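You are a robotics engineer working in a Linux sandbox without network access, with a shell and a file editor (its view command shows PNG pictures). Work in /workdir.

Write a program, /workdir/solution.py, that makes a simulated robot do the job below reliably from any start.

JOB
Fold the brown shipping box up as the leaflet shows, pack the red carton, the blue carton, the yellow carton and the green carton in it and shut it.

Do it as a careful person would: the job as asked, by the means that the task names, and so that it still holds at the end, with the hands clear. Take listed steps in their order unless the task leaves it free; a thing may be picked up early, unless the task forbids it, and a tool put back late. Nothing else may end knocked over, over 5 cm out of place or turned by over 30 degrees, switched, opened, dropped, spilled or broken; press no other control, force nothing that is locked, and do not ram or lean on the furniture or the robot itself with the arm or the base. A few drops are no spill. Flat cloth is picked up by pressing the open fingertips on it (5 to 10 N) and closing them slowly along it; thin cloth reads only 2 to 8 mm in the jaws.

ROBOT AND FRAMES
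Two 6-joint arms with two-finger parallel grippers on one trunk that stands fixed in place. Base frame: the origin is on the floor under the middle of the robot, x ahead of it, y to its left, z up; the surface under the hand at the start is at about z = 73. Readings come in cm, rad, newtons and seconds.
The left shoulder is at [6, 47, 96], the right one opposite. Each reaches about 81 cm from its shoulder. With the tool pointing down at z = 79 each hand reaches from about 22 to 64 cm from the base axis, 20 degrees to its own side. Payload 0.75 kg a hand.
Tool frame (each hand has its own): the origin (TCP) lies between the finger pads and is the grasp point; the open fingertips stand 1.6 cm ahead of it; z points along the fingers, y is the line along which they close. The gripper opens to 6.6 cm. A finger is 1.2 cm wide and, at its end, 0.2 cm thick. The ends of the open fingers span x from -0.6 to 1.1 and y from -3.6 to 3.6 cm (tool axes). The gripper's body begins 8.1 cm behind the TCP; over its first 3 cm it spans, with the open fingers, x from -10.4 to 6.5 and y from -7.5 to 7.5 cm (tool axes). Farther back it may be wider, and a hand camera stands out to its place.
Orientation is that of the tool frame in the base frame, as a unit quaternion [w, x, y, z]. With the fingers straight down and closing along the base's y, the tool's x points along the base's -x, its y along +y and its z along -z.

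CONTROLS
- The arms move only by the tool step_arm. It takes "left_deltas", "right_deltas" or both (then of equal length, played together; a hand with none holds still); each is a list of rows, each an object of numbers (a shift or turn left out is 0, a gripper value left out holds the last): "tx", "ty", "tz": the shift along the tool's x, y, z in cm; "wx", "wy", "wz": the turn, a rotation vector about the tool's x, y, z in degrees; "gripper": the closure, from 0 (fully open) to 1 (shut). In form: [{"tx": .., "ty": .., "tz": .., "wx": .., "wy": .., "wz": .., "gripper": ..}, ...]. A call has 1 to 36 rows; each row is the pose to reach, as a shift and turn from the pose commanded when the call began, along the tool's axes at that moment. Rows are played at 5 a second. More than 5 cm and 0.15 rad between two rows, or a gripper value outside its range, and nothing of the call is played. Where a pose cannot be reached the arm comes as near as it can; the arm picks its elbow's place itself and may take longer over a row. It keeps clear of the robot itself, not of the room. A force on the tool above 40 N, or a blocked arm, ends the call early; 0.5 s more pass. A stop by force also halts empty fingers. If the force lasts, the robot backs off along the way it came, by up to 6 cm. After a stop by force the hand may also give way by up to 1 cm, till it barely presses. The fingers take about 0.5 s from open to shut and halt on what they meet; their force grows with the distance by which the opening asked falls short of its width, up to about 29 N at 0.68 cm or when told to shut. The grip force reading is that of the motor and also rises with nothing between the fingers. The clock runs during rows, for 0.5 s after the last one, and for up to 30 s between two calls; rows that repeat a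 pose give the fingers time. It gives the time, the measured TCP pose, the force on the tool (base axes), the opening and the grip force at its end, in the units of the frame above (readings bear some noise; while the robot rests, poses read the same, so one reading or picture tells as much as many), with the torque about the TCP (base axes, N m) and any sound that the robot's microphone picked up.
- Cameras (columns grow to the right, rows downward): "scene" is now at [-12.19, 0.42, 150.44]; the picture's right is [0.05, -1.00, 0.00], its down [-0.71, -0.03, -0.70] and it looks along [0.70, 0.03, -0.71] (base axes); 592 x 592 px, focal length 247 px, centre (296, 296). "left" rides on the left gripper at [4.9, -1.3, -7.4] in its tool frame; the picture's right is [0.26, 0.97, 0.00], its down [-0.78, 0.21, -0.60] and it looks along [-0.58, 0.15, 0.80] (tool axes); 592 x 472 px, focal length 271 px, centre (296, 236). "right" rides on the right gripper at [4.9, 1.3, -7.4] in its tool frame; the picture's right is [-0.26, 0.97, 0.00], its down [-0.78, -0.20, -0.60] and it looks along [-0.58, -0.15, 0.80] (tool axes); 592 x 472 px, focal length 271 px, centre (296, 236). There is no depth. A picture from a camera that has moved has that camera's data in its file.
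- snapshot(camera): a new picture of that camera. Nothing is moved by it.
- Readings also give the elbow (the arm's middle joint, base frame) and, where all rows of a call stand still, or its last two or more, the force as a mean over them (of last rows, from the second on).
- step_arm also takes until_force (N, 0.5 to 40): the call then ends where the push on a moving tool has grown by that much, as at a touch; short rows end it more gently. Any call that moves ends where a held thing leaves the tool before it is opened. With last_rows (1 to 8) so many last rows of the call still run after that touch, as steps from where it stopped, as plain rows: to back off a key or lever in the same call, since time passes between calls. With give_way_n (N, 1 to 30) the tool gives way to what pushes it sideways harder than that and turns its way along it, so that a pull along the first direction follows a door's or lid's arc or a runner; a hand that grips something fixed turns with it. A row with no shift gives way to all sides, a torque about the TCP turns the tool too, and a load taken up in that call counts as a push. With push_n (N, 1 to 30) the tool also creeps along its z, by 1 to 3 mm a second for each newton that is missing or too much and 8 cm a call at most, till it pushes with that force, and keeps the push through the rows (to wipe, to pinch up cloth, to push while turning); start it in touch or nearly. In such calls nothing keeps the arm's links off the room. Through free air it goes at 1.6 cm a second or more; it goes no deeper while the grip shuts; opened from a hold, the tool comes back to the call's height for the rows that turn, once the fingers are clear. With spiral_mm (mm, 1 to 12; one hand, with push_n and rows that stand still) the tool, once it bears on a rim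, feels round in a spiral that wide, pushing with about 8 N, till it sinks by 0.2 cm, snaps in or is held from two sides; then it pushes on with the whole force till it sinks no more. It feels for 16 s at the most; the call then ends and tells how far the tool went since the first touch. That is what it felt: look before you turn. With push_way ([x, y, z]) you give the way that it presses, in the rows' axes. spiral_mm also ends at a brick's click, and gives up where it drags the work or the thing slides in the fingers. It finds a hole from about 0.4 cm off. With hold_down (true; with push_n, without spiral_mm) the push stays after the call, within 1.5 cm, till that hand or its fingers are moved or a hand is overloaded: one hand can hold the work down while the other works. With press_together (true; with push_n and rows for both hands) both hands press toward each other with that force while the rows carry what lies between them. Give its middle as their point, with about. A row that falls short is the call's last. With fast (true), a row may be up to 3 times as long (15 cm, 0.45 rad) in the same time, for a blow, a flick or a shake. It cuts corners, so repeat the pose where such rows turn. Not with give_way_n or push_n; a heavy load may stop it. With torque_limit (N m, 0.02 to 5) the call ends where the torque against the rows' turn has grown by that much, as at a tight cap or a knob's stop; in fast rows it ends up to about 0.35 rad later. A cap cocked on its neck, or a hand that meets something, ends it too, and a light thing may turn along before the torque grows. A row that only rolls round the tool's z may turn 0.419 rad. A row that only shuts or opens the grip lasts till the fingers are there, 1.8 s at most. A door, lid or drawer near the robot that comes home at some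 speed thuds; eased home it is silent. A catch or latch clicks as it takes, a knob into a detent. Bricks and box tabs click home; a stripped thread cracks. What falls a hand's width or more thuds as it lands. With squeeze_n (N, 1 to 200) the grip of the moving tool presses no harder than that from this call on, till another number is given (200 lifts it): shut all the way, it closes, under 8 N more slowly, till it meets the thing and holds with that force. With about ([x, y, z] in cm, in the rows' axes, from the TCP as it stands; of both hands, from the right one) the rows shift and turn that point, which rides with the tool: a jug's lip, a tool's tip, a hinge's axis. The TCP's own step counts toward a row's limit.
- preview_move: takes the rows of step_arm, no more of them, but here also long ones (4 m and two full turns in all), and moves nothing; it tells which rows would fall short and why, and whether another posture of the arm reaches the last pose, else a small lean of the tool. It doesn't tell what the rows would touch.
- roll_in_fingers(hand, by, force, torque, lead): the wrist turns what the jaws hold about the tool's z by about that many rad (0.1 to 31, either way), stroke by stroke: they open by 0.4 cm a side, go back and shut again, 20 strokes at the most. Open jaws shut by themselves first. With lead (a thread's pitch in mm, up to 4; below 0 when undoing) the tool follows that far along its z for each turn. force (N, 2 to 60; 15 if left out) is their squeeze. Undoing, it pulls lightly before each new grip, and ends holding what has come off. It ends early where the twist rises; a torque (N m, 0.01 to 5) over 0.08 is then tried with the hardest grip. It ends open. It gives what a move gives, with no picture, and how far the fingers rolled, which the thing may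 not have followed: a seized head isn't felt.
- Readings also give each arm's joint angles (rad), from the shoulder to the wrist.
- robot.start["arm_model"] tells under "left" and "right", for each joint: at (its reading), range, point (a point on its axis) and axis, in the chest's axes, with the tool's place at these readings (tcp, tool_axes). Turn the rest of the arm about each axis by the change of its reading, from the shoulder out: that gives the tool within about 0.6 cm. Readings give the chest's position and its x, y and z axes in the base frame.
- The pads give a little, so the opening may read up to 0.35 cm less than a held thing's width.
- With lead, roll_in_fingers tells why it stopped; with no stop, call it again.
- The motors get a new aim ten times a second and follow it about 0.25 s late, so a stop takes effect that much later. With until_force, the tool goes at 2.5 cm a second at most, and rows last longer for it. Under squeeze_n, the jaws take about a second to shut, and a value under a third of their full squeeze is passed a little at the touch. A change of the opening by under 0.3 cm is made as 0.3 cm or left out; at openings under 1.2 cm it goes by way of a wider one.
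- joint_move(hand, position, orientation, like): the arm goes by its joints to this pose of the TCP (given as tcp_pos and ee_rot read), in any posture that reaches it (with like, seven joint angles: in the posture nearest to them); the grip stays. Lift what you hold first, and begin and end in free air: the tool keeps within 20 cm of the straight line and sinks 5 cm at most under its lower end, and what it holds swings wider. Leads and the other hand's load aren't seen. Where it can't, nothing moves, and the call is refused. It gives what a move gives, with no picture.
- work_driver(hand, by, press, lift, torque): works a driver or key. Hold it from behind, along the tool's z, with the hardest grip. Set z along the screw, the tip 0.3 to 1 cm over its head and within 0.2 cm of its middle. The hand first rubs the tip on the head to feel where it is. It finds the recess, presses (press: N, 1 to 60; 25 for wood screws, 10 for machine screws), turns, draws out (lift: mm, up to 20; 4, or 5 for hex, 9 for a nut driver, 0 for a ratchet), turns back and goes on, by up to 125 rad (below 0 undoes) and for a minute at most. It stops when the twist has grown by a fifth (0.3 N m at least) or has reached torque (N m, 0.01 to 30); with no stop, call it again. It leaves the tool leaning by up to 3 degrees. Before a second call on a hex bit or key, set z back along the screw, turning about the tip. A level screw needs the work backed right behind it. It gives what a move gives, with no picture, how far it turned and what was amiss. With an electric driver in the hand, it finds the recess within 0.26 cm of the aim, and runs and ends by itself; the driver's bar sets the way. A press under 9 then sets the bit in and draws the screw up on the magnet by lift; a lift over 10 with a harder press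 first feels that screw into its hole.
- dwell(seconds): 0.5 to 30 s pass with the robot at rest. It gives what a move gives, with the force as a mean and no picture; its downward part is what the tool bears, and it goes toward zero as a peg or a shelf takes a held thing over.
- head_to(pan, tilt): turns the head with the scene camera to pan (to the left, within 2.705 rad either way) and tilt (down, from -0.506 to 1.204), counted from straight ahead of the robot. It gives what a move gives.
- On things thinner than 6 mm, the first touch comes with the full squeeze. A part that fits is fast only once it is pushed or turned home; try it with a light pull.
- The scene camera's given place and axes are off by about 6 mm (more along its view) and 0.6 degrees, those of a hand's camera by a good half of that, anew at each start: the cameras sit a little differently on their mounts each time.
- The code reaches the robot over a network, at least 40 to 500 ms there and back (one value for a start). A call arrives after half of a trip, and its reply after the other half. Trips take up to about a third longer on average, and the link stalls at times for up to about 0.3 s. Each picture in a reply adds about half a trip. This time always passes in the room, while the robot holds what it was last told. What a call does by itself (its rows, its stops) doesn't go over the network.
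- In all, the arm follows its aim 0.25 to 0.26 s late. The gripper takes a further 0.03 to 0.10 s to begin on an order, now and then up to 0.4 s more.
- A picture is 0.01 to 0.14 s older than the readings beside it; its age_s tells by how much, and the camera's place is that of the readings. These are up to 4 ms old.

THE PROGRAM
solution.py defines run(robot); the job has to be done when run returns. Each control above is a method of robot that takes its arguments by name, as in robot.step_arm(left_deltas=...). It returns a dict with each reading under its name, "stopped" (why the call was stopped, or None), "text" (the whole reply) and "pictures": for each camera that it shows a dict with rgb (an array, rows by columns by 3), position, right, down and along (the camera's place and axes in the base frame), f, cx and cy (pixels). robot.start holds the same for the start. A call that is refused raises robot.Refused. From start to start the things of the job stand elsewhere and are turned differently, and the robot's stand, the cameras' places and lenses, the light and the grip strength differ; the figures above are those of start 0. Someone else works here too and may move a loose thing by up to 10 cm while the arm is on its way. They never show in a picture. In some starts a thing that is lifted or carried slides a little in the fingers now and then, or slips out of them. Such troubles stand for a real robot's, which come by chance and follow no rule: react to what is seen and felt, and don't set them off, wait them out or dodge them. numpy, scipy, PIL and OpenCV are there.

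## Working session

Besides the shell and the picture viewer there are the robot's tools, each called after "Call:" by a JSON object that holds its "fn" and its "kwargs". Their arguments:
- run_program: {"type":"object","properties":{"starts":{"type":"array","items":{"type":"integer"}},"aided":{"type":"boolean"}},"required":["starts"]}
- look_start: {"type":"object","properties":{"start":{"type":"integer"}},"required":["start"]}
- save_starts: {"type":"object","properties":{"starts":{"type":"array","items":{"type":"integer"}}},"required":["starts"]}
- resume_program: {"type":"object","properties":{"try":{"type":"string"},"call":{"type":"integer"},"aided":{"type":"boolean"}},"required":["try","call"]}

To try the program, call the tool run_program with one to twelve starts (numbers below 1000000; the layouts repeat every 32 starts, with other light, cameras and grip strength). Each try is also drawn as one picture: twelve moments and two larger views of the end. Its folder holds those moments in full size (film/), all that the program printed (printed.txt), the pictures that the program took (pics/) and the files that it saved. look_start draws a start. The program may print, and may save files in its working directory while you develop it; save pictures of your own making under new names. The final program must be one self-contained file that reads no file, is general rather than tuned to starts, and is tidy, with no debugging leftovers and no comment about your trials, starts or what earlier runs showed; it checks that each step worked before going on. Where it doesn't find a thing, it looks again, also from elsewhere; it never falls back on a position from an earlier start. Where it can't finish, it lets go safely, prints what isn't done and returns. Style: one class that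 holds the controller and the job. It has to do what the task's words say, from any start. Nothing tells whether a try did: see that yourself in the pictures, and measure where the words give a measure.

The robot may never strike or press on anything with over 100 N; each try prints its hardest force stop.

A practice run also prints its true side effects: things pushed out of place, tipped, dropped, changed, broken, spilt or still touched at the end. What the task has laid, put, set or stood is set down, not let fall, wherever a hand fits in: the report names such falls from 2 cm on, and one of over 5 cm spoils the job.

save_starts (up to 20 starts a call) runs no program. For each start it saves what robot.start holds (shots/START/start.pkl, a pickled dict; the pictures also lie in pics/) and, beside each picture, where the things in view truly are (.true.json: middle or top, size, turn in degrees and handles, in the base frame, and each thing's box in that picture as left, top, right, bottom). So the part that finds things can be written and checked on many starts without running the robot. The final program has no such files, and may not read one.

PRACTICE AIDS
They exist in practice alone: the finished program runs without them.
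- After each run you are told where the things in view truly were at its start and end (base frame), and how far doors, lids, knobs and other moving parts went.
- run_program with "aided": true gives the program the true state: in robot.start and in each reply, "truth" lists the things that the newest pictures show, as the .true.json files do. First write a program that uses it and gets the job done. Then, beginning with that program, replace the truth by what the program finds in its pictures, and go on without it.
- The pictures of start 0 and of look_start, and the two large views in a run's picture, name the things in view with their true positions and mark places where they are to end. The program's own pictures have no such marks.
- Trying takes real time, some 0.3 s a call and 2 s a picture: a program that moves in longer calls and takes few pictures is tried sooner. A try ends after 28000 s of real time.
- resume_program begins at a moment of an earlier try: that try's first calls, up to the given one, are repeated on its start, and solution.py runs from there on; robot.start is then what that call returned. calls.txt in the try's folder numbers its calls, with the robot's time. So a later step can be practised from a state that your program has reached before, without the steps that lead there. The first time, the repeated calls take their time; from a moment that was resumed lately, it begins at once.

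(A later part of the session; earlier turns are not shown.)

Call:
{"fn": "resume_program", "kwargs": {"try": "054_start0", "call": 262, "aided": true}}

```text
start 0: the program ran to its end; ended at 555 s after 10 calls; force stops 0; side effects: none; picture: runs/055_start0/film.png
truly, at the start (base frame, cm): brown shipping box middle [43.1, 3.1, 73.1], turned 161.0 degrees; red carton middle [51.0, 33.5, 74.2], turned -124.0 degrees; brown shipping box inside top [43.1, 3.0, 73.3], turned 161.0 degrees; blue carton middle [40.9, 43.4, 74.2], turned 110.0 degrees; yellow carton middle [37.6, -35.3, 73.9], turned 110.0 degrees; green carton middle [61.9, -40.6, 74.1], turned -74.0 degrees; brown shipping box lid middle [36.3, -16.4, 73.1], turned to 0.0 degrees (shut 90.0, open 0.0); brown shipping box back wall middle [39.6, -6.9, 73.1], turned to -0.0 degrees (shut 90.0, open 0.0); brown shipping box left lid wing middle [46.6, -20.3, 73.1], turned to 0.0 degrees (shut 90.0, open 0.0); brown shipping box right front ear middle [35.3, 17.2, 73.1], turned to -0.0 degrees (shut 90.0, open 0.0); brown shipping box lid flap middle [33.1, -25.4, 73.1], turned to 0.0 degrees (shut 90.0, open 0.0); brown shipping box left back ear middle [51.0, -10.8, 73.1], turned to 0.0 degrees (shut 90.0, open 0.0); brown shipping box right lid wing middle [25.8, -13.0, 73.1], turned to 0.0 degrees (shut 90.0, open 0.0); brown shipping box wall top middle [47.5, 15.7, 73.1], turned to -0.0 degrees (shut 90.0, open 0.0); brown shipping box front wall middle [46.6, 13.1, 73.1], turned to -0.0 degrees (shut 90.0, open 0.0); brown shipping box inner wall middle [48.4, 18.2, 73.1], turned to -0.0 degrees (shut 90.0, open 0.0)
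truly, at the end (base frame, cm): brown shipping box middle [36.6, -0.3, 73.1], turned 176.0 degrees; red carton middle [51.0, 33.5, 74.2], turned -124.0 degrees; blue carton middle [40.9, 43.4, 74.2], turned 110.0 degrees; yellow carton middle [37.4, -36.2, 73.9], turned 111.0 degrees; green carton middle [61.9, -40.6, 74.1], turned -74.0 degrees; brown shipping box wall top middle [37.1, 7.6, 78.0], turned to 83.9 degrees (shut 90.0, open 0.0); brown shipping box inner wall middle [37.1, 7.2, 75.7], turned to 95.2 degrees (shut 90.0, open 0.0); brown shipping box front wall middle [37.1, 7.9, 75.6], turned to 89.4 degrees (shut 90.0, open 0.0); brown shipping box right front ear middle [30.4, 8.0, 75.6], turned to 89.6 degrees (shut 90.0, open 0.0); brown shipping box left side middle [46.2, -0.9, 75.6], turned to 89.1 degrees (shut 90.0, open 0.0); brown shipping box right side middle [26.9, 0.4, 75.6], turned to 89.1 degrees (shut 90.0, open 0.0); brown shipping box back wall middle [35.9, -10.8, 73.1], turned to -0.0 degrees (shut 90.0, open 0.0); brown shipping box left lid wing middle [46.2, -21.9, 73.2], turned to 1.1 degrees (shut 90.0, open 0.0); brown shipping box lid middle [35.2, -20.9, 73.1], turned to -0.0 degrees (shut 90.0, open 0.0); brown shipping box right lid wing middle [24.2, -20.4, 73.2], turned to 0.5 degrees (shut 90.0, open 0.0); box leaflet middle [74.5, -12.3, 86.3], turned -99.0 degrees
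truly, parts that move: brown shipping box lid turns from 90 (shut) to 0 (open) degrees: 0 at the start, -0.1 to 0 on the way, -0 at the end; brown shipping box back wall turns from 90 (shut) to 0 (open) degrees: -0 at the start, -0.7 to -0 on the way, -0 at the end; brown shipping box left lid wing turns from 90 (shut) to 0 (open) degrees: 0 at the start, 0 to 1.1 on the way, 1.1 at the end; brown shipping box right front ear turns from 90 (shut) to 0 (open) degrees: -0 at the start, -0 to 90.1 on the way, 89.6 at the end; brown shipping box lid flap turns from 90 (shut) to 0 (open) degrees: 0 at the start, 0 to 0 on the way, 0 at the end; brown shipping box left back ear turns from 90 (shut) to 0 (open) degrees: 0 at the start, 0 to 70 on the way, 70 at the end; brown shipping box right lid wing turns from 90 (shut) to 0 (open) degrees: 0 at the start, 0 to 0.5 on the way, 0.5 at the end; brown shipping box wall top turns from 90 (shut) to 0 (open) degrees: -0 at the start, -0 to 85.6 on the way, 83.9 at the end
   option (20, 1, 10) [0.09 0.07 0.28]
#263 R[ 6.02 -7.84 10.13] e[0.02 0.01 0.13] F[ 1. 10.  1.] w0.0/23 | [36.5, -0.2, 73.2] 176.0 t0 sR=88 sL=88 feR=90 feL=90 beR=77 beL=70 fw=90 wt=60 iw=120 wL=1
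#264 R[ 5.91 -7.82  5.69] e[-0.09  0.03  0.19] F[-0. -2.  2.] w0.0/22 | [36.5, -0.3, 73.2] 176.0 t0 sR=88 sL=88 feR=90 feL=90 beR=77 beL=70 fw=90 wt=60 iw=119 wL=1
#265 snap right  [36.5, -0.3, 73.2] 176.0 t0 sR=88 sL=88 feR=90 beL=70 fw=90 wt=60 iw=119 wL=1
#266 R[ 5.96 -7.7   5.14] e[-0.04  0.15 -0.06] F[-1. -3. 16.] w0.0/22 | [36.5, -0.3, 73.2] 176.0 t0 sR=88 sL=88 feR=90 beL=70 fw=90 wt=60 iw=119 wL=1
      {'sR': 88.0, 'sL': 88.0, 'fw': 90.5, 'wt': 60.4, 'iw': 119.0}
#267 R[ 5.96 -7.78  5.25] e[-0.04  0.07  0.05] F[-2. -8. 25.] w0.0/23 | [36.5, -0.3, 73.2] 176.0 t0 sR=88 sL=88 feR=90 beL=70 fw=90 wt=61 iw=119 wL=1
      {'sR': 88.0, 'sL': 88.0, 'fw': 90.5, 'wt': 60.9, 'iw': 118.6}
#268 R[ 5.97 -7.66  5.07] e[-0.03  0.19 -0.13] F[ -3. -14.  33.] w0.0/23 | [36.5, -0.3, 73.2] 176.0 t0 sR=88 sL=88 feR=90 beL=70 fw=90 wt=68 iw=112 wL=1
      {'sR': 88.3, 'sL': 88.3, 'fw': 90.4, 'wt': 68.5, 'iw': 111.5}
  !! 269  ['heard: click, click']
#269 L[-6.2  -8.28  2.23] e[-0.13  0.03  0.15] F[ 6. -4. -0.] w1.2/1 | [36.5, -0.3, 73.1] 176.0 t0 sR=89 sL=89 feR=90 beL=70 fw=91 wt=83 iw=97 wL=1
      {'sR': 88.9, 'sL': 88.9, 'fw': 90.6, 'wt': 82.9, 'iw': 96.8}
#270 L[-6.07 -8.24  2.16] e[-0.    0.06  0.07] F[-2.  1.  7.] w0.9/16 | [36.6, -0.2, 73.1] 176.0 t0 sR=89 sL=89 feR=90 beL=70 fw=90 wt=86 iw=95 wL=1
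      {'sR': 89.0, 'sL': 89.0, 'fw': 90.5, 'wt': 85.5, 'iw': 95.0}
#271 R[ 6.   -7.72  8.46] e[ 0.    0.13 -0.54] F[-1.  1. -3.] w0.0/22 | [36.6, -0.3, 73.1] 176.0 t0 sR=89 sL=89 feR=90 beL=70 fw=90 wt=86 iw=95 wL=1
      {'sR': 89.1, 'sL': 89.1, 'fw': 90.2, 'wt': 85.6, 'iw': 94.9}
#272 L[-6.18 -8.32  2.18] e[-0.11 -0.01  0.1 ] F[ 2. -2.  1.] w3.0/0 | [36.6, -0.3, 73.1] 176.0 t0 sR=89 sL=89 feR=90 beL=70 fw=89 wt=84 iw=95 wL=1
      {'sR': 89.1, 'sL': 89.1, 'fw': 89.4, 'wt': 83.9, 'iw': 95.2}
```

```bash
cd /workdir && ls && cat core.py && cat dev.py
```

```text
__pycache__
core.py
dev.py
dry.py
geo.py
job.py
job_old.py
kin.py
lib.py
mont.py
pics
pnp.pkl
runs
shots
solution.py
start0
summ.py
t1.py
t10.py
t11.py
t2.py
t3.py
t4.py
t5.py
t6.py
t7.py
t8.py
t9.py
vis0.py
import re

import numpy as np
from scipy.spatial import cKDTree
from scipy.spatial.transform import Rotation

HANDS = ("left", "right")
X, Y, Z = np.eye(3)
DOWN = np.diag([-1.0, 1.0, -1.0])
JOINTS = [0, 1, 3, 4, 5, 6]
TIP = 1.6
JAW = 6.6
LEAD_UP = np.array([3, 10, 9, 4, 2, 4]) / 1000
LEAD_DOWN = np.array([-3, -28, -7, -4, -5, -4]) / 1000
STIFFNESS = np.array([200, 270, 270, 60, 75, 40])


def unit(v):
    v = np.asarray(v, float)
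    return v / np.linalg.norm(v)


def turn(vector):
    angle = np.sqrt(vector @ vector)
    if angle < 1e-12:
        return np.eye(3)
    x, y, z = vector / angle
    k = np.array([[0, -z, y], [z, 0, -x], [-y, x, 0]])
    return np.eye(3) + np.sin(angle) * k + (1 - np.cos(angle)) * (k @ k)


def rot(axis, degrees):
    return turn(unit(axis) * np.radians(degrees))


def rotvec(matrix):
    return Rotation.from_matrix(matrix).as_rotvec()


def frame(z, y):
    z = unit(z)
    y = unit(y - z * (np.asarray(y) @ z))
    return np.column_stack([np.cross(y, z), y, z])


def block(x, y, depth):
    spans = [np.linspace(a, b, int(abs(b - a) / 1.6) + 2) for a, b in (x, y, (-depth[0], -depth[1]))]
    grid = np.array(np.meshgrid(*spans)).reshape(3, -1).T
    return grid[((grid == grid.min(0)) | (grid == grid.max(0))).any(1)]


BODY = np.vstack([block((-3, 3), (-7.5, 7.5), (9, 11.5)), block((-10.4, 3), (-3.2, 3.2), (11, 16)),
                  block((3, 6.5), (-3, 3), (8.5, 11.5)), block((-3.3, 3.3), (-3.3, 3.3), (16, 24))])
FINGER = np.array([[i * (0.6 + 0.31 * min(d, 7)), j * (0.2 + 0.36 * min(d, 7)), -d]
                   for d in np.arange(0, 9, 0.8) for i in (-1, 0, 1) for j in (0, 1)])


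def hull(tip, tool, gap=JAW, *_):
    """Points on the outside of a gripper: its fingers from the tips up, then its body."""
    finger = FINGER + gap / 2 * Y
    return tip + np.vstack([np.stack([finger, finger * [1, -1, 1]], 1).reshape(-1, 3), BODY]) @ tool.T


class Failure(Exception):
    pass


class Core:
    def __init__(self, robot):
        self.robot = robot
        self.reading = robot.start
        self.model = {h: self.arm_model(h) for h in HANDS}
        self.offset = {h: np.zeros(6) for h in HANDS}
        self.sent = {h: self.read_pose(h) for h in HANDS}
        self.aim = {h: self.joints(h) for h in HANDS}
        self.slip = {h: np.zeros(6) for h in HANDS}
        self.trim = {h: np.zeros(6) for h in HANDS}
        self.gap = {h: self.width(h) for h in HANDS}
        self.motor = dict(self.aim)
        self.push = {h: np.zeros(3) for h in HANDS}

    def arm_model(self, hand):
        m = self.robot.start["arm_model"][hand]
        chest = np.array(self.robot.start["chest position"])
        u, _, v = np.linalg.svd(np.array(m["tool_axes"]).T)
        return dict(
            at=np.array(m["at"])[JOINTS], range=np.array(m["range"])[JOINTS],
            point=np.array(m["point"])[JOINTS] + chest,
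            axis=np.array([unit(m["axis"][j]) for j in JOINTS]),
            tip=np.array(m["tcp"]) + chest + TIP * (u @ v)[:, 2], tool=u @ v)

    def forward(self, hand, q, jacobian=False):
        m = self.model[hand]
        r, t, axes, points = np.eye(3), np.zeros(3), [], []
        for axis, point, angle in zip(m["axis"], m["point"], q - m["at"]):
            axes.append(r @ axis)
            points.append(r @ point + t)
            r = r @ turn(axis * angle)
            t = points[-1] - r @ point
        tip = r @ m["tip"] + t
        if not jacobian:
            return tip, r @ m["tool"]
        axes = np.array(axes)
        return tip, r @ m["tool"], np.vstack([np.cross(axes, tip - np.array(points)).T, axes.T])

    def limits(self, hand):
        low, high = (self.model[hand]["range"] + self.offset[hand][:, None] + [0.04, -0.04]).T
        low[2], low[4] = 0.25, 0.05
        return low, high

    def slack(self, hand, q, error):
        low, high = self.limits(hand)
        return min((q - low).min(), (high - q).min(), 2 * (high - q)[1]) if error < 0.05 else -error

    def solve(self, hand, tip, tool):
        """The posture with the most slack that has the fingertips there."""
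        model, found = self.model[hand], []
        wrist = tip - 21 * tool[:, 2] - model["point"][0]
        home = model["point"][4] - model["point"][0]
        bearing = (np.arctan2(wrist[1], wrist[0]) - np.arctan2(home[1], home[0])) * model["axis"][0][2]
        for twist in (0, 1.3, -1.3):
            q = np.array([model["at"][0] + bearing, 0.7, 1.4, twist, 1.0, 0])
            x = self.forward(hand, q)[1].T @ tool[:, 0]
            q[5] = np.arctan2(x[1], x[0]) * np.sign(model["axis"][5] @ model["tool"][:, 2])
            q, error = self.inverse(hand, tip, tool, q)
            found.append((self.slack(hand, q, error), q))
            if error < 0.05:
                break
        return max(found, key=lambda f: f[0])

    def room(self, hand, poses, other=None):
        """The least slack along a way through these poses: in the joints, to the trunk and to the other hand."""
        least, q = self.solve(hand, *poses[0][:2])
        tree = None if other is None else cKDTree(other)
        for (p0, r0, *_), (p1, r1, gap, *_) in zip(poses[:1] + poses, poses):
            spin = rotvec(r0.T @ r1)
            count = int(max(np.linalg.norm(p1 - p0) / 4, np.linalg.norm(spin) / 0.2)) + 1
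            for u in np.arange(1, count + 1) / count:
                if least < 0:
                    return least
                q, error = self.inverse(hand, p0 + u * (p1 - p0), r0 @ turn(u * spin), q)
                points = hull(*self.forward(hand, q - self.offset[hand]), gap)
                least = min(least, self.slack(hand, q, error),
                            np.maximum(points[:, 0] - 18, points[:, 2] - 83.2).min() / 3)
                if tree is not None:
                    least = min(least, (tree.query(points, distance_upper_bound=6)[0].min() - 1.5) / 8)
        return least

    def travel(self, hand, tip, tool, gap=None):
        """Goes by the joints through free air, never lower than the lower end."""
        slack, goal = self.solve(hand, np.asarray(tip, float), tool)
        if slack < 0:
            raise Failure(f"the {hand} hand cannot reach {np.round(tip)}")
        start, (p0, r0) = self.aim[hand] + self.offset[hand], self.aimed(hand)
        gap = self.gap[hand] if gap is None else gap
        rows, last = [], (p0, r0)
        for u in np.linspace(0, 1, 121)[1:]:
            q = start + u * (goal - start)
            p, r = self.forward(hand, q)
            if u == 1 or np.linalg.norm(p - last[0]) > 2.8 or np.linalg.norm(rotvec(last[1].T @ r)) > 0.1:
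                last = p.copy(), r
                floor = p0[2] + u * (tip[2] - p0[2])
                if p[2] < floor - 0.05:
                    q = self.inverse(hand, np.r_[p[:2], floor], r, q)[0]
                rows.append((q - self.offset[hand], self.gap[hand] + u * (gap - self.gap[hand]), np.zeros(3)))
        return self.play({hand: rows})

    def inverse(self, hand, tip, tool, q):
        low, high = self.limits(hand)
        weight = np.array([1, 1, 1, 10, 10, 10])
        for _ in range(40):
            p, r, jac = self.forward(hand, q, True)
            error = np.r_[tip - p, rotvec(tool @ r.T)] * weight
            if np.linalg.norm(error) < 0.005:
                break
            jac = jac * weight[:, None]
            step = np.linalg.solve(jac.T @ jac + 0.1 * np.eye(6), jac.T @ error)
            q = np.clip(q + step * min(1, 0.4 / abs(step).max()), low, high)
        return q, np.linalg.norm(error)

    def read_pose(self, hand):
        w, x, y, z = self.reading[hand + "_ee_rot"]
        return np.array(self.reading[hand + "_tcp_pos"]), Rotation.from_quat([x, y, z, w]).as_matrix()

    def joints(self, hand):
        return np.array(self.reading[hand + "_joint angles"])[JOINTS]

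    def width(self, hand):
        return self.reading[hand + "_gripper_width"]

    def force(self, hand):
        return np.array(self.reading[hand + "_contact_force"])

    def pose(self, hand):
        return self.forward(hand, self.joints(hand) + self.offset[hand])

    def aimed(self, hand):
        return self.forward(hand, self.aim[hand] + self.offset[hand])

    def plan(self, goals, step, swing):
        """goals: hand -> [(tip, tool, gap, push)]; gives hand -> [(joint angles, gap, push)], one for each row."""
        last = {h: (*self.aimed(h), self.gap[h], self.push[h]) for h in goals}
        q = {h: self.aim[h] + self.offset[h] for h in goals}
        rows = {h: [] for h in goals}
        for k in range(max(map(len, goals.values()))):
            goal = {}
            for h, way in goals.items():
                tip, tool, gap, push = (*way[min(k, len(way) - 1)], None, None)[:4]
                goal[h] = (np.asarray(tip, float), tool, last[h][2] if gap is None else gap,
                           np.zeros(3) if push is None else np.asarray(push, float))
            count = max(max(np.linalg.norm(goal[h][0] - last[h][0]) / step,
                            np.linalg.norm(rotvec(last[h][1].T @ goal[h][1])) / swing,
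                            np.linalg.norm(goal[h][3] - last[h][3]) / 5) for h in goals)
            count = max(1, int(np.ceil(count - 1e-3)))
            for h in goals:
                (p0, r0, g0, f0), (p1, r1, g1, f1) = last[h], goal[h]
                for u in np.arange(1, count + 1) / count:
                    q[h], error = self.inverse(h, p0 + u * (p1 - p0), r0 @ turn(u * rotvec(r0.T @ r1)), q[h])
                    if error > 0.4:
                        raise Failure(f"the {h} hand cannot reach {np.round(p0 + u * (p1 - p0), 1)} {q[h]}")
                    rows[h].append((q[h] - self.offset[h], g0 + u * (g1 - g0), f0 + u * (f1 - f0)))
            last = goal
        return rows

    def play(self, rows, lead=1.0, **options):
        total = len(next(iter(rows.values())))
        poses = {}
        for h, way in rows.items():
            poses[h] = []
            for q, gap, push in way:
                self.slip[h] = np.clip(self.slip[h] + (q - self.aim[h]) / 0.002, -1, 1)
                self.aim[h], self.push[h] = q, push
                ahead = (LEAD_UP + LEAD_DOWN) / 2 + lead * self.slip[h] * (LEAD_UP - LEAD_DOWN) / 2
                bend = push @ self.forward(h, q + self.offset[h], True)[2][:3] / 100 / STIFFNESS
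                self.motor[h] = q + ahead + bend + self.trim[h]
                tip, tool = self.forward(h, self.motor[h])
                poses[h].append((tip - TIP * tool[:, 2], tool, gap))
        first = 0
        while first < total:
            deltas = {}
            for h in poses:
                p0, r0 = self.sent[h]
                deltas[h + "_deltas"] = []
                for p, r, gap in poses[h][first:first + 36]:
                    values = np.r_[r0.T @ (p - p0), np.degrees(rotvec(r0.T @ r)), np.clip(round(20 - 20 * gap / JAW) / 20, 0, 1)]
                    deltas[h + "_deltas"].append(dict(zip(("tx", "ty", "tz", "wx", "wy", "wz", "gripper"), map(float, values))))
                self.sent[h], self.gap[h] = (p, r), gap
            self.reading = self.robot.step_arm(**deltas, **options)
            stop, wanted = self.reading["stopped"] or "", dict(self.sent)
            if stop or "out of reach" in self.reading["text"]:
                self.sent = {h: self.read_pose(h) for h in HANDS}
            if "left the tool" in stop:
                for h in HANDS:
                    poses.setdefault(h, [(*wanted[h], self.gap[h])] * total)
                first += max(0, int(re.search(r"row (\d+)", stop).group(1)) - 1)
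                for h in HANDS:
                    (p0, r0), (p, r, gap) = self.sent[h], poses[h][first]
                    poses[h].insert(first, ((p0 + p) / 2, r0 @ turn(rotvec(r0.T @ r) / 2), gap))
                total += 1
            elif stop or "out of reach" in self.reading["text"]:
                for h in HANDS:
                    self.aim[h], self.push[h] = self.joints(h), np.zeros(3)
                self.after_call(rows)
                if not stop or "out of reach" in stop:
                    raise Failure("a pose was out of reach")
                return False
            else:
                first += 36
            self.after_call(rows)
        return True

    def after_call(self, rows):
        pass

    def move(self, goals, step=2.2, swing=0.1, **options):
        return self.play(self.plan(goals, step, swing), **options)

    def go(self, hand, tip, tool=None, gap=None, push=None, **options):
        return self.move({hand: [(tip, self.aimed(hand)[1] if tool is None else tool, gap, push)]}, **options)
STATE=('sent','aim','slip','gap','motor','push')
import copy, pickle, numpy as np
from core import *
np.set_printoptions(precision=2,suppress=True,linewidth=170)
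SHORT={'right side':'sR','left side':'sL','right front ear':'feR','left front ear':'feL','right back ear':'beR','left back ear':'beL','front wall':'fw','wall top':'wt','inner wall':'iw','back wall':'bw','lid':'lid','lid flap':'flap','right lid wing':'wR','left lid wing':'wL'}
class DevMix:
    n=0; verbose=True
    def dev_init(s):
        s.log=[]; s.truth={}; s.take(s.robot.start); s.out=[]
    def restore(s,run):
        if not run or s.robot.start['time']<.1: return
        old=[o for o in pickle.load(open(f'/workdir/runs/{run}/out.pkl','rb')) if o['time']<=s.robot.start['time']+.01]
        for k,v in old[-1]['state'].items(): setattr(s,k,v)
        s.out=old
        s.n=max(int(l.split()[0]) for l in open(f'/workdir/runs/{run}/calls.txt') if l[0].isdigit() and float(l.split()[1])<=s.robot.start['time']+.06)
    def take(s,r):
        s.truth={}
        for t in r.get('truth',[]) or []:
            s.truth[t['name'].replace('brown shipping box','').strip() or 'box']=t
    def tstr(s):
        b=s.truth.get('box')
        return (f"{b['centre']} {b['yaw']} t{b['tilt']} " if b else '')+' '.join(f"{v}={s.truth[k]['now']:.0f}" for k,v in SHORT.items() if k in s.truth and abs(s.truth[k]['now'])>=1)
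    def after_call(s,rows):
        s.n+=1; r=s.reading; s.take(r)
        odd=[l for l in r['text'].split('\n') if not l.startswith(('time','left_','right_','chest','head','left joints','right joints','truth','stops so far','stopped in'))]
        if odd or r['stopped']: print('  !!',s.n,(r['stopped'] or '')[:90],odd)
        s.out.append(dict(time=r['time'],state=copy.deepcopy({k:getattr(s,k) for k in STATE}),n=s.n,stopped=r['stopped'],truth=s.truth,**{h:dict(cmd=s.motor[h].copy(),q=s.joints(h),F=s.force(h),T=np.array(r[h+'_ft_torque']),w=s.width(h),ff=r[h+'_finger_force']) for h in HANDS}))
        if s.verbose:
            o=f"#{s.n}"
            for h in rows:
                p,R=s.pose(h); c,C=s.aimed(h)
                o+=f" {h[0].upper()}{s.B.T@(p-s.c)} e{s.B.T@(p-c)} F{(s.B.T@s.force(h)).round(0)} w{s.width(h):.1f}/{r[h+'_finger_force']:.0f}"
            print(o,'|',s.tstr())
    def snap(s,c,tag=''):
        r=s.robot.snapshot(camera=c); s.n+=1; s.take(r)
        s.log.append(dict(n=s.n,cam=c,tag=tag,pic=r['pictures'][c],r={k:v for k,v in s.reading.items() if k not in('pictures','text','arm_model')},truth=s.truth))
        if s.verbose: print(f'#{s.n} snap',c,tag,s.tstr())
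        return r['pictures'][c]
    def why(s,hand,poses,other):
        out=[]; q=s.solve(hand,*poses[0][:2])[1]; tree=cKDTree(other)
        for (p0,r0,*_),(p1,r1,gap,*_) in zip(poses[:1]+poses,poses):
            spin=rotvec(r0.T@r1)
            for u in np.linspace(0,1,6)[1:]: q,e=s.inverse(hand,p0+u*(p1-p0),r0@turn(u*spin),q)
            pts=hull(*s.forward(hand,q-s.offset[hand]),gap); lo,hi=s.limits(hand); m=np.minimum(q-lo,hi-q); j=m.argmin()
            out.append(f"j{j}={m[j]:.2f}{'!' if e>.05 else ''} b{np.maximum(pts[:,0]-18,pts[:,2]-83.2).min():.1f} h{tree.query(pts)[0].min():.1f}")
        return ' | '.join(out)
    def save(s): pickle.dump(s.log,open('log.pkl','wb')); pickle.dump(s.out,open('out.pkl','wb'))
    def from_truth(s):
        b=s.truth['box']; s.B=rot(Z,b['yaw']); s.c=np.array([*b['centre'][:2],73.])
    def W(s,*p): return s.c+s.B@np.array(p,float)
class Dev(DevMix,Core):
    def __init__(s,robot):
        if 'arm_model' not in robot.start: robot.start['arm_model']=pickle.load(open('/workdir/shots/0/start.pkl','rb'))['arm_model']
        Core.__init__(s,robot); s.dev_init()
CAL0={'left':np.radians([1.22,0.7,-0.68,-4.81,1.65,-4.27]),'right':np.radians([-1.29,0.18,-0.91,3.15,1.67,-2.62])}
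MOUNT={'left':(np.array([4.86,-1.28,-7.41]),np.array([[.26,.97,0],[-.78,.21,-.6],[-.58,.15,.8]]).T),'right':(np.array([4.86,1.29,-7.33]),np.array([[-.26,.97,0],[-.78,-.2,-.6],[-.58,-.15,.8]]).T)}
def look_pose(h,cam,target,down=-Z):
    t,M=MOUNT[h]; u,_,v=np.linalg.svd(M); M=u@v
    C=frame(np.asarray(target,float)-cam,down); R=C@M.T
    return np.asarray(cam)-R@t+TIP*R[:,2],R
```

```bash
cd /workdir && cat job.py && cat solution.py && cat dry.py t10.py
```

```text
from dev import *
NAMES={v:k for k,v in SHORT.items()}
def cs(deg): return np.cos(np.radians(deg)),np.sin(np.radians(deg))
def atan(y,x): return np.degrees(np.arctan2(y,x))
class Job(Dev):
    def __init__(s,robot,run=None):
        Dev.__init__(s,robot); s.ang={k:0. for k in NAMES}; s.restore(run); s.offset=CAL0; s.verbose=False
        for o in s.out: s.upd(o['truth'])
        s.upd()
    def upd(s,t=None):
        t=s.truth if t is None else t
        if 'box' in t: s.yaw=t['box']['yaw']; s.B=rot(Z,s.yaw); s.c=np.array([*t['box']['centre'][:2],73.])
        for k,v in NAMES.items():
            if v in t: s.ang[k]=t[v]['now']
    def sense(s,tag=''):
        v=s.verbose; s.verbose=False; s.snap('scene'); s.verbose=v; s.upd(); print('   sense',tag,s.n,s.tstr())
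    def wait(s,t):
        r=s.robot.dwell(seconds=t); s.n+=1; s.take(r); s.upd()
    def grip(s,h): return s.reading[h+'_finger_force']
    def side(s,h): return Y if h=='left' else -Y
    def best(s,h,poses,options,enough=.25,other=None):
        ms=[]
        if other is None: other=hull(*s.aimed(HANDS[h=='left']),s.gap[HANDS[h=='left']])
        for o in options:
            ms.append(s.room(h,poses(o),other))
            if ms[-1]>enough: break
        k=int(np.argmax(ms)); print('   option',options[k],np.round(ms,2))
        if ms[k]<.05:
            for o in options: print('      ',o,s.why(h,poses(o),other))
        if ms[k]<0: raise Failure('no option')
        return options[k]
    def tool(s,h,u,ph,ga):
        t=np.cross(Z,u); t=t*np.sign(t@(s.side(h)-.8*X)); 
        c,sn=cs(ph); y=u*c+Z*sn; z=u*sn-Z*c
        ga,flip=ga if isinstance(ga,tuple) else (ga,1)
        cg,sgm=cs(ga); sg=np.sign(u@(X*s.side(h)[1]+.8*Y))*flip
        return frame(z*cg-t*sgm,y*sg),y,-z*.6*abs(sgm)
    def jaw(s,h,H,u,ga,x,z,ph,g,P=0,S=0,sq=0,end=1):
        """end=+1: outer fingertip at (x,z) from the hinge, -1: inner fingertip"""
        R,y,o=s.tool(h,u,ph,ga); return (H+u*x+Z*z-end*y*g/2+o,R,max(0,g-sq),-P*Z-S*u)
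    def tips(s,h,H,u,ga):
        p,R=s.pose(h); y=R[:,1]*np.sign(R[:,1]@u); p=p-s.tool(h,u,0,ga)[2]-H
        return p+y*s.width(h)/2,p-y*s.width(h)/2
    def over(s,h,pose,z=81):
        """rise, travel, and stop above the pose"""
        p,R=s.aimed(h); q=np.array(pose[0])
        if p[2]<z-.5: s.go(h,np.r_[p[:2],z])
        s.travel(h,np.r_[q[:2],max(z,q[2])],pose[1],pose[2])
    def pinch(s,h,H,u,ga,L,top=12.5,P=18,S=5):
        """lifts a flat wall a little; gives the way to let go"""
        g0=6.6; outer=lambda *a,**k:s.jaw(h,H,u,ga,*a,**k); tips=lambda:s.tips(h,H,u,ga)
        s.over(h,outer(L+.7,3,2,g0))
        s.move({h:[outer(L+.7,2,2,g0)]},squeeze_n=200)
        s.move({h:[outer(L+.7,.55,2,g0),outer(L+.7,.55,2,g0,15)]},step=.6); zi=tips()[1][2]
        s.move({h:[outer(L+.7,.55,2,g0),outer(L+.7,0,-6,g0),outer(L+.7,0,-6,g0,6)]},step=.6); zo=tips()[0][2]
        ph=np.degrees(np.arcsin((zo-zi)/g0))-.3
        s.move({h:[outer(L+.7,zo,-6,g0,5),outer(L-.3,zo,-6,g0,5,2)]},step=.3)
        x=tips()[0]@u; a=g0-L
        inner=lambda a,*r,up=0:s.jaw(h,H,u,ga,x-L-a,zi+up,*r,end=-1)
        s.move({h:[inner(a,ph,g0,6),inner(a,ph,g0,P)]})
        s.move({h:[inner(a-.35,ph,g0-.35,P,S,.3)]})
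        def edge(th):
            b=a-.45-.015*th; c,sn=cs(th); D=np.array([L*c+.15*sn+b,L*sn-.15*c+.15+zo-zi])
            return b,atan(D[1],D[0]),np.linalg.norm(D)
        s.move({h:[inner(*edge(th),P,S,.35) for th in (4,8,top)]},swing=.012); a,ph,g=edge(top)
        s.upd(); print('pinched',s.tstr(),s.grip(h),np.array([zi,zo,x]))
        return [inner(a,ph,g+.2,4),inner(a,ph,g0,up=.5),inner(a-.5,0,g0,up=3),inner(a-.5,0,g0,up=8)]
    def bite_path(s,L,th0,top,most,clear=.7):
        c0,s0=cs(th0); E=L*c0+.15*s0; a=min(5.2,6.6-E-clear); sl=L*s0-.25
        def at(th):
            c,sn=cs(th); D=np.array([L*c+.15*sn+a,L*sn-.15*c-.15])
            stuck=atan(D[1],D[0])-np.degrees(np.arcsin(min(1,sl/np.linalg.norm(D))))
            ph=min(most,max(stuck,th-75)); cp,sp=cs(ph)
            g=D@[cp,sp]-.07*(D@[-sp,cp]) if th-ph<86 else (.15+a*sn+.15*c)/(sn*cp-c*sp)
            return ph,g,stuck
        end=th0
        while end<top and (at(end+1)[2]<most or end-most>47): end+=1
        return a,[(th,*at(th)[:2]) for th in np.linspace(th0,end,9)]
    def bite(s,h,key,hinge,out,L,top=140,P=16,S=4,th0=None,helper=None,other=None):
        s.upd(); H=s.W(*hinge,0); u=s.B@out; th0=th0 or s.ang[key]
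        def poses(o):
            a,way=s.bite_path(L,th0,top,o[1])
            return [s.jaw(h,H,u,o[0],-a,8,0,6.6,end=-1)]+[s.jaw(h,H,u,o[0],-a-.6*(ph>9),.3,ph,g,end=-1) for th,ph,g in way[::4]]
        ga,most=s.best(h,poses,[(ga,m) for m in (42,32) for ga in ((12,6,24,35,0) if helper is None else (30,35,24))],.2,other)
        a,way=s.bite_path(L,th0,top,most); _,ph,g=way[0]; g0=min(6.6,g+1.3)
        inner=lambda *r,up=0,dx=0:s.jaw(h,H,u,ga,dx-a,.3+up,*r,end=-1)
        s.over(h,inner(ph,g0)); s.move({h:[inner(ph,g0,up=L*cs(th0)[1]+1),inner(ph,g0,up=.6)]},step=1.2,squeeze_n=9)
        if helper: leave,moved=helper(); H=H+moved
        s.move({h:[inner(ph,g0,up=.2),inner(ph,g0,P)]},step=.5)
        s.move({h:[inner(ph,g,P,S,.9)]*3})
        if helper: s.move(leave,step=1)
        o=f'bite {th0:.0f} a={a:.1f}'
        for th,ph,g in way:
            s.move({h:[inner(ph,g,np.interp(th,(120,145),(P,26)),S,np.interp(th,(50,90,125,145),(.9,.3,.3,.6)))]},swing=.025,squeeze_n=9 if th<125 else 20); s.upd()
            o+=f' {th:.0f}:{s.ang[key]:.0f}/{s.grip(h):.0f}/{s.width(h)-g:.1f}/a{-(s.tips(h,s.W(*hinge,0),u,ga)[1]@u):.1f}'
        s.wait(2); print(o,'held',s.ang[key])
        s.move({h:[inner(ph,min(6.6,g+1.5),10),inner(ph,min(6.6,g+3),8),inner(ph-5,6.6,2),inner(ph/2,6.6,up=.5,dx=.3),inner(0,6.6,up=2,dx=.8),inner(0,6.6,up=6,dx=.8)]},step=.6,squeeze_n=200)
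        s.sense()
    def relay(s,A,B,key,sx,L=4.78):
        s.upd(); u=s.B@X*sx; ya=5.8*np.sign((s.B@Y)@s.side(A)); H=s.W(9.65*sx,ya,0); h=A; g0=6.6
        ga=s.best(h,lambda ga:[s.jaw(h,H,u,ga,L+.7,8,2,g0),s.jaw(h,H,u,ga,L+.7,0,-6,g0),s.jaw(h,H,u,ga,L-1,1,10,g0)],(30,35,40),.14,np.zeros((1,3)))
        def helper():
            c=s.c; return {A:s.pinch(A,H,u,ga,L)},-.3*u
        s.bite(B,key,(9.65*sx,-ya),X*sx,L,th0=12,helper=helper,other=hull(*s.jaw(h,H,u,ga,L,0,0,g0)))
    def take_wall(s,h,key,sx,y,c,yaw,extra=None):
        s.upd(); H=s.W(9.65*sx,y,0); u=s.B@X*sx; th=s.ang[key]; ct,st=cs(th); T=rot(Z,(yaw-s.yaw+180)%360-180)
        at=lambda ga,r,g:s.jaw(h,H,u,ga,.3*(g>0),.15+r,0,g,end=0)
        moved=lambda p:(np.array([*c,73.05])+T@(p[0]-s.c),T@p[1],p[2])
        ga=s.best(h,lambda ga:[at(ga,8,4),at(ga,2,4),moved(at(ga,2,4)),moved(at(ga,8,4))],(22,26,18,42),.14)
        s.over(h,at(ga,7,4)); s.move({h:[at(ga,7,4),at(ga,2,4)]},squeeze_n=200); s.move({h:[at(ga,2,0)]})
        s.move({h:[moved(at(ga,2,0))]},step=1,swing=.04); s.sense('carried')
    def leave_wall(s,h):
        p,R=s.aimed(h); s.move({h:[(p,R,4)]}); s.move({h:[(p-6*R[:,2],R,4)]}); s.sense()
    def heave(s,A,B,sx,top=54):
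        """A holds the other side wall flat, B lifts the base by the wall that it grips"""
        s.upd(); u=-s.B@X*sx; ya=4*np.sign((s.B@Y)@s.side(A)); H=s.W(-9.65*sx,ya,0)
        at=lambda ga,up=0,P=0:s.jaw(A,H,u,ga,2.2,.3+up,0,0,P,end=0)
        ga=s.best(A,lambda ga:[at(ga,8),at(ga)],(25,15,35),.2)
        s.over(A,at(ga)); s.move({A:[at(ga,.5),at(ga),at(ga,0,18)]},step=1)
        p,R=s.aimed(B); ax=np.cross(Z,u); O=H+.1*Z; K=p-2*Z
        def lifted(al):
            T=rot(ax,al); T2=rot(ax,al*.6); return O+T@(K-O)+T2@(p-K),T2@R,0
        print('room',s.room(B,[lifted(a) for a in (0,25,top)],hull(*at(ga))))
        s.verbose=True
        for al in (15,30,top): s.move({B:[lifted(a) for a in (al-10,al-5,al)]},step=.8)
        s.wait(3); s.sense('top')
        s.move({B:[lifted(a) for a in np.linspace(top,27,4)]},step=1)
        s.move({A:[at(ga),at(ga,4),at(ga,8)],B:[lifted(25),lifted(12),lifted(0)]},step=1)
        s.verbose=False; s.sense()
    def hold(s,h,at,P=20,g=6):
        s.upd(); d=s.B@Y*np.sign((s.B@Y)@s.side(h))
        def pose(lean,up=0):
            c,sn=cs(lean); return s.W(*at,.3+.6*sn+up),frame(-Z*c-d*sn,np.cross(d,Z)),g
        p,R,g=pose(s.best(h,lambda l:[pose(l,8),pose(l)],(38,44,30,22),.12))
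        s.over(h,(p,R,g)); s.move({h:[(p+.3*Z,R,g),(p,R,g),(p,R,g,-P*Z)]},step=1)
    def unhold(s,h):
        p,R=s.aimed(h); s.move({h:[(p,R),(p+8*Z,R)]})
    def park(s,h):
        p,R=s.aimed(h); s.over(h,(np.array([30,0,92.])+33*s.side(h),frame(-Z,X if h=='left' else -X),6.6),z=85)
    def ear_pose(s,sx,sy,o,e,g=0,up=0,w=87,place=None):
        c,sn=cs(w); v=s.B@(X*sx*c+Z*sn); n=s.B@(-X*sx*sn+Z*c); t=s.B@Y*sy
        ce,se=cs(e); r=t*ce+n*se; m=n*ce-t*se; cl,sl=cs(o[0]); cp,sp=cs(e if place is None else place)
        return s.W(9.65*sx,7.8*sy,.15)+v*2.4+(t*cp+n*sp)*4.4+up*Z,frame(-v*cl-r*sl,m*o[1]),g
    def ear(s,h,key,sx,sy,top=154):
        s.upd(); place=s.ang[key]; e0=max(place,-5); w=88
        o=s.best(h,lambda o:[s.ear_pose(sx,sy,o,e0,4,4,w,place),s.ear_pose(sx,sy,o,e0,4,0,w,place)]+[s.ear_pose(sx,sy,o,e) for e in np.linspace(e0,top,4)]+[s.ear_pose(sx,sy,o,90,3,4)],[(l,f) for l in (0,-10,10) for f in (1,-1)],.2)
        at=lambda *a,**k:s.ear_pose(sx,sy,o,*a,**k)
        s.over(h,at(e0,4,4,w,place)); s.move({h:[at(e0,4,4,w,place),at(e0,4,0,w,place)]}); s.move({h:[at(e0,2,0,w,place),at(e0,0,0,w)]},step=.6)
        o_=''
        for e in (45,90,120,top):
            s.move({h:[at(x) for x in np.linspace(e0,e,5)]},swing=.08); e0=e; s.upd(); o_+=f" {e}:{s.ang[key]:.0f}/{s.ang['sR' if sx>0 else 'sL']:.0f}"
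        s.wait(2); print('   held',o_,s.tstr())
        s.move({h:[at(e) for e in np.linspace(top,90,5)]+[at(90,3)]}); s.move({h:[at(90,3,4)]}); s.sense()
    def drag(s,c,yaw,P=15):
        for i in range(8):
            s.upd(); dy=(yaw-s.yaw+180)%360-180; dc=np.r_[c,73]-s.c
            if abs(dy)<4 and np.linalg.norm(dc)<1.2: return
            pts={h:np.array([0,-9 if (s.B@Y)@s.side(h)<0 else 20,.3]) for h in HANDS}
            far=max(np.linalg.norm(dc+(rot(Z,dy)-np.eye(3))@s.B@p) for p in pts.values()); k=min(1.8,11/far)
            def at(h,u,up=0,P=0):
                B=rot(Z,s.yaw+u*k*dy); p=s.c+u*k*dc+B@pts[h]+up*Z
                return p,frame(-Z-.2*s.side(h),X*s.side(h)[1]),1.5,-P*Z
            for h in HANDS: s.over(h,at(h,0),z=77)
            s.move({h:[at(h,0,.5),at(h,0),at(h,0,0,P)] for h in HANDS},step=1)
            s.move({h:[at(h,1,0,P),at(h,1),at(h,1,4)] for h in HANDS},step=.8)
            s.sense(f'drag {dc*k} {dy*k:.0f}')
    def raise_end(s,A,B,sy,L,far,sx=1,top=92):
        """A tilts the box by a side wall, B forks the end panel and swings it up"""
        s.upd(); u=s.B@Y*sy; H=s.W(3*sx,8.15*sy,.15); key='sR' if sx>0 else 'sL'
        w=s.B@X*sx; HA=s.W(9.65*sx,-sy*3,0); th=s.ang[key]; ct,st=cs(th)
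        at=lambda ga,r,g,P=0:s.jaw(A,HA,w,ga,.3*(g>0),.15+r,0,g,P,end=0)
        rise=4.5; O=s.W(0,-sy*far,0); ax=np.cross(u,Z); reach=far+8.15
        def tilted(ga,k):
            T=rot(ax,k*np.degrees(rise/(reach+L))); p=at(ga,2,0); return O+T@(p[0]-O),T@p[1],0
        def fork(o,th,dz=0,out=0,g=4.6):
            c,sn=cs(th); cp,sp=cs(max(48,th))
            return s.jaw(B,H,u,o,L*c-2.6*cp+out,dz+L*sn-2.6*sp,-42,g)
        th1=np.degrees(np.arcsin(rise/L)); dz=rise*reach/(reach+L); th0=np.degrees(rise/(reach+L))
        ga=s.best(A,lambda ga:[at(ga,8,4),at(ga,2,4),tilted(ga,1)],(22,26,18,42),.14)
        o=s.best(B,lambda o:[fork(o,th0,dz+2,3.5),fork(o,th0,dz-1.3,3.5)]+[fork(o,t) for t in np.linspace(th1,top,4)],[(l,f) for l in (0,15) for f in (1,-1)],.2,hull(*at(ga,2,0)))
        s.over(A,at(ga,7,4)); s.move({A:[at(ga,7,4),at(ga,2,4)]},squeeze_n=200); s.move({A:[at(ga,2,0)]})
        s.over(B,fork(o,th0,dz+2,3.5)); s.verbose=True
        s.move({A:[tilted(ga,1)],B:[fork(o,th0,dz-1.3,3.5)]},step=.8); s.sense('tilted'); s.snap(B)
        s.move({B:[fork(o,th0,dz-1.3,0)]},step=.8)
        ks=np.linspace(1,0,5)
        s.move({A:[tilted(ga,k) for k in ks]+[at(ga,2,0,15)],B:[fork(o,np.degrees(np.arcsin((rise-k*dz)/L)),k*dz) for k in ks]},step=.6)
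        for t in (45,70,top): s.move({B:[fork(o,x) for x in np.linspace(th1,t,5)]},step=1.2); th1=t
        s.wait(1); s.sense('top')
        p,R,g,_=fork(o,60)
        s.move({B:[fork(o,x) for x in np.linspace(top,60,4)]+[fork(o,55,0,1.5),fork(o,55,4,5)]},step=1.2); s.verbose=False
        s.move({A:[at(ga,2,0)]}); s.leave_wall(A)
    def roll(s,h,x0=0,fresh=True):
        s.upd(); u=-s.B@Y; H=s.W(x0,-8.15,.15); th0=s.ang['fw']
        def way(o):
            w=[]
            for th in np.linspace(th0-12,84,4):
                c,sn=cs(th); w.append(s.jaw(h,H,u,o,8.3*c+.3,8.3*sn,-42,0,end=-1))
            for b,ph in ((-90,-42),(-60,-42),(-30,-38),(0,-30),(25,-20),(45,-12),(65,-4),(90,0)):
                c,sn=cs(b); x=.55*min(1,(b+90)/70)+3.3*c+.15*sn; z=5-3.3*sn+.15*c
                w.append(s.jaw(h,H,u,o,-x,z,ph,max(0,(x+.15)/cs(ph)[0]) if b>-90 else 0,end=-1))
            if not fresh: w[:7]=[s.jaw(h,H,u,o,x,2.7,-35,6.6) for x in np.linspace(3.2,.3,7)]
            return w
        o=s.best(h,lambda o:way(o)[:9],[(l,f) for l in (0,15) for f in (1,-1)],.2); w=way(o); A=HANDS[h=='left']
        s.over(h,(w[0][0]+2*u,*w[0][1:]),z=84); s.move({h:[(w[0][0]+2*u,*w[0][1:]),w[0]]}); s.verbose=True
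        s.move({h:w[1:5]},step=1)
        for k,p in enumerate(w[5:]):
            s.move({h:[p]},step=.6)
            if k==3: q,R=s.aimed(A); s.move({A:[(q,R),(q-12*R[:,2],R)]})
        s.move({h:[(*w[-1][:2],0)]*3}); s.wait(1); s.verbose=False
    def crease(s,*a):
        key=a[1]
        for i in range(8):
            if s.ang[key]>82: return
            s.bite(*a) if s.ang[key]>5.5 else s.pinch(*a)
import sys; sys.path.insert(0,'/workdir')
from job import *
def run(robot):
    d=Job(robot,'054_start0'); h='left'; r='right'
    def fine(): print('     ',{v:d.truth[k]['now'] for k,v in SHORT.items() if k in d.truth and v in('sR','sL','fw','wt','iw')})
    try:
        d.verbose=True; p,R=d.aimed(h)
        def at(o,z,P=0):
            T=frame(d.B@np.array([-np.tan(np.radians(o[0])),-np.tan(np.radians(o[2])),-1]),d.B@X*o[1]); return d.W(6,-7.85,z),T,0,-P*Z
        o=d.best(r,lambda o:[at(o,8),at(o,5)],[(l,f,k) for k in (10,20) for l in (10,20) for f in (1,-1)],.2)
        d.over(r,at(o,8),z=83); d.move({r:[at(o,6.2),at(o,5.5)]},step=.5); d.snap(r)
        for P in (10,20,30): d.move({r:[at(o,5.2,P)]*2}); fine()
        d.move({h:[(p,R,1)]*2}); fine(); d.move({h:[(p,R,0)]*2}); fine()
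        d.move({r:[at(o,6),at(o,9)]}); fine()
        d.move({h:[(p,R,3)]*2}); fine()
    finally: d.save()
import pickle; from job import *
from kin import Fake
class Dry(Job):
    def __init__(s,c,yaw,**ang):
        Job.__init__(s,Fake()); s.c=np.array([*c,73.]); s.yaw=yaw; s.B=rot(Z,yaw); s.ang.update(ang); s.truth={}
    def play(s,rows,**k):
        for h,w in rows.items(): s.aim[h],s.gap[h],s.push[h]=w[-1]
        s.n+=1; return True
    def joints(s,h): return s.aim[h] if hasattr(s,'aim') else Job.joints(s,h)
    def snap(s,*a): pass
    def sense(s,*a): pass
    def wait(s,t): pass
    def put(s,c,yaw): s.c=np.array([*c,73.]); s.yaw=yaw; s.B=rot(Z,yaw)
import sys,dry,job,solution,pickle
from dry import *
run,call=sys.argv[1],int(sys.argv[2])
D=Dry((36.9,-.3),177); D.save=lambda:0
D.out=[o for o in pickle.load(open(f'runs/{run}/out.pkl','rb')) if o['n']<=call]
for o in D.out: D.upd(o['truth'])
for k,v in D.out[-1]['state'].items(): setattr(D,k,v)
solution.Job=lambda r,n:D
solution.run(None)
```

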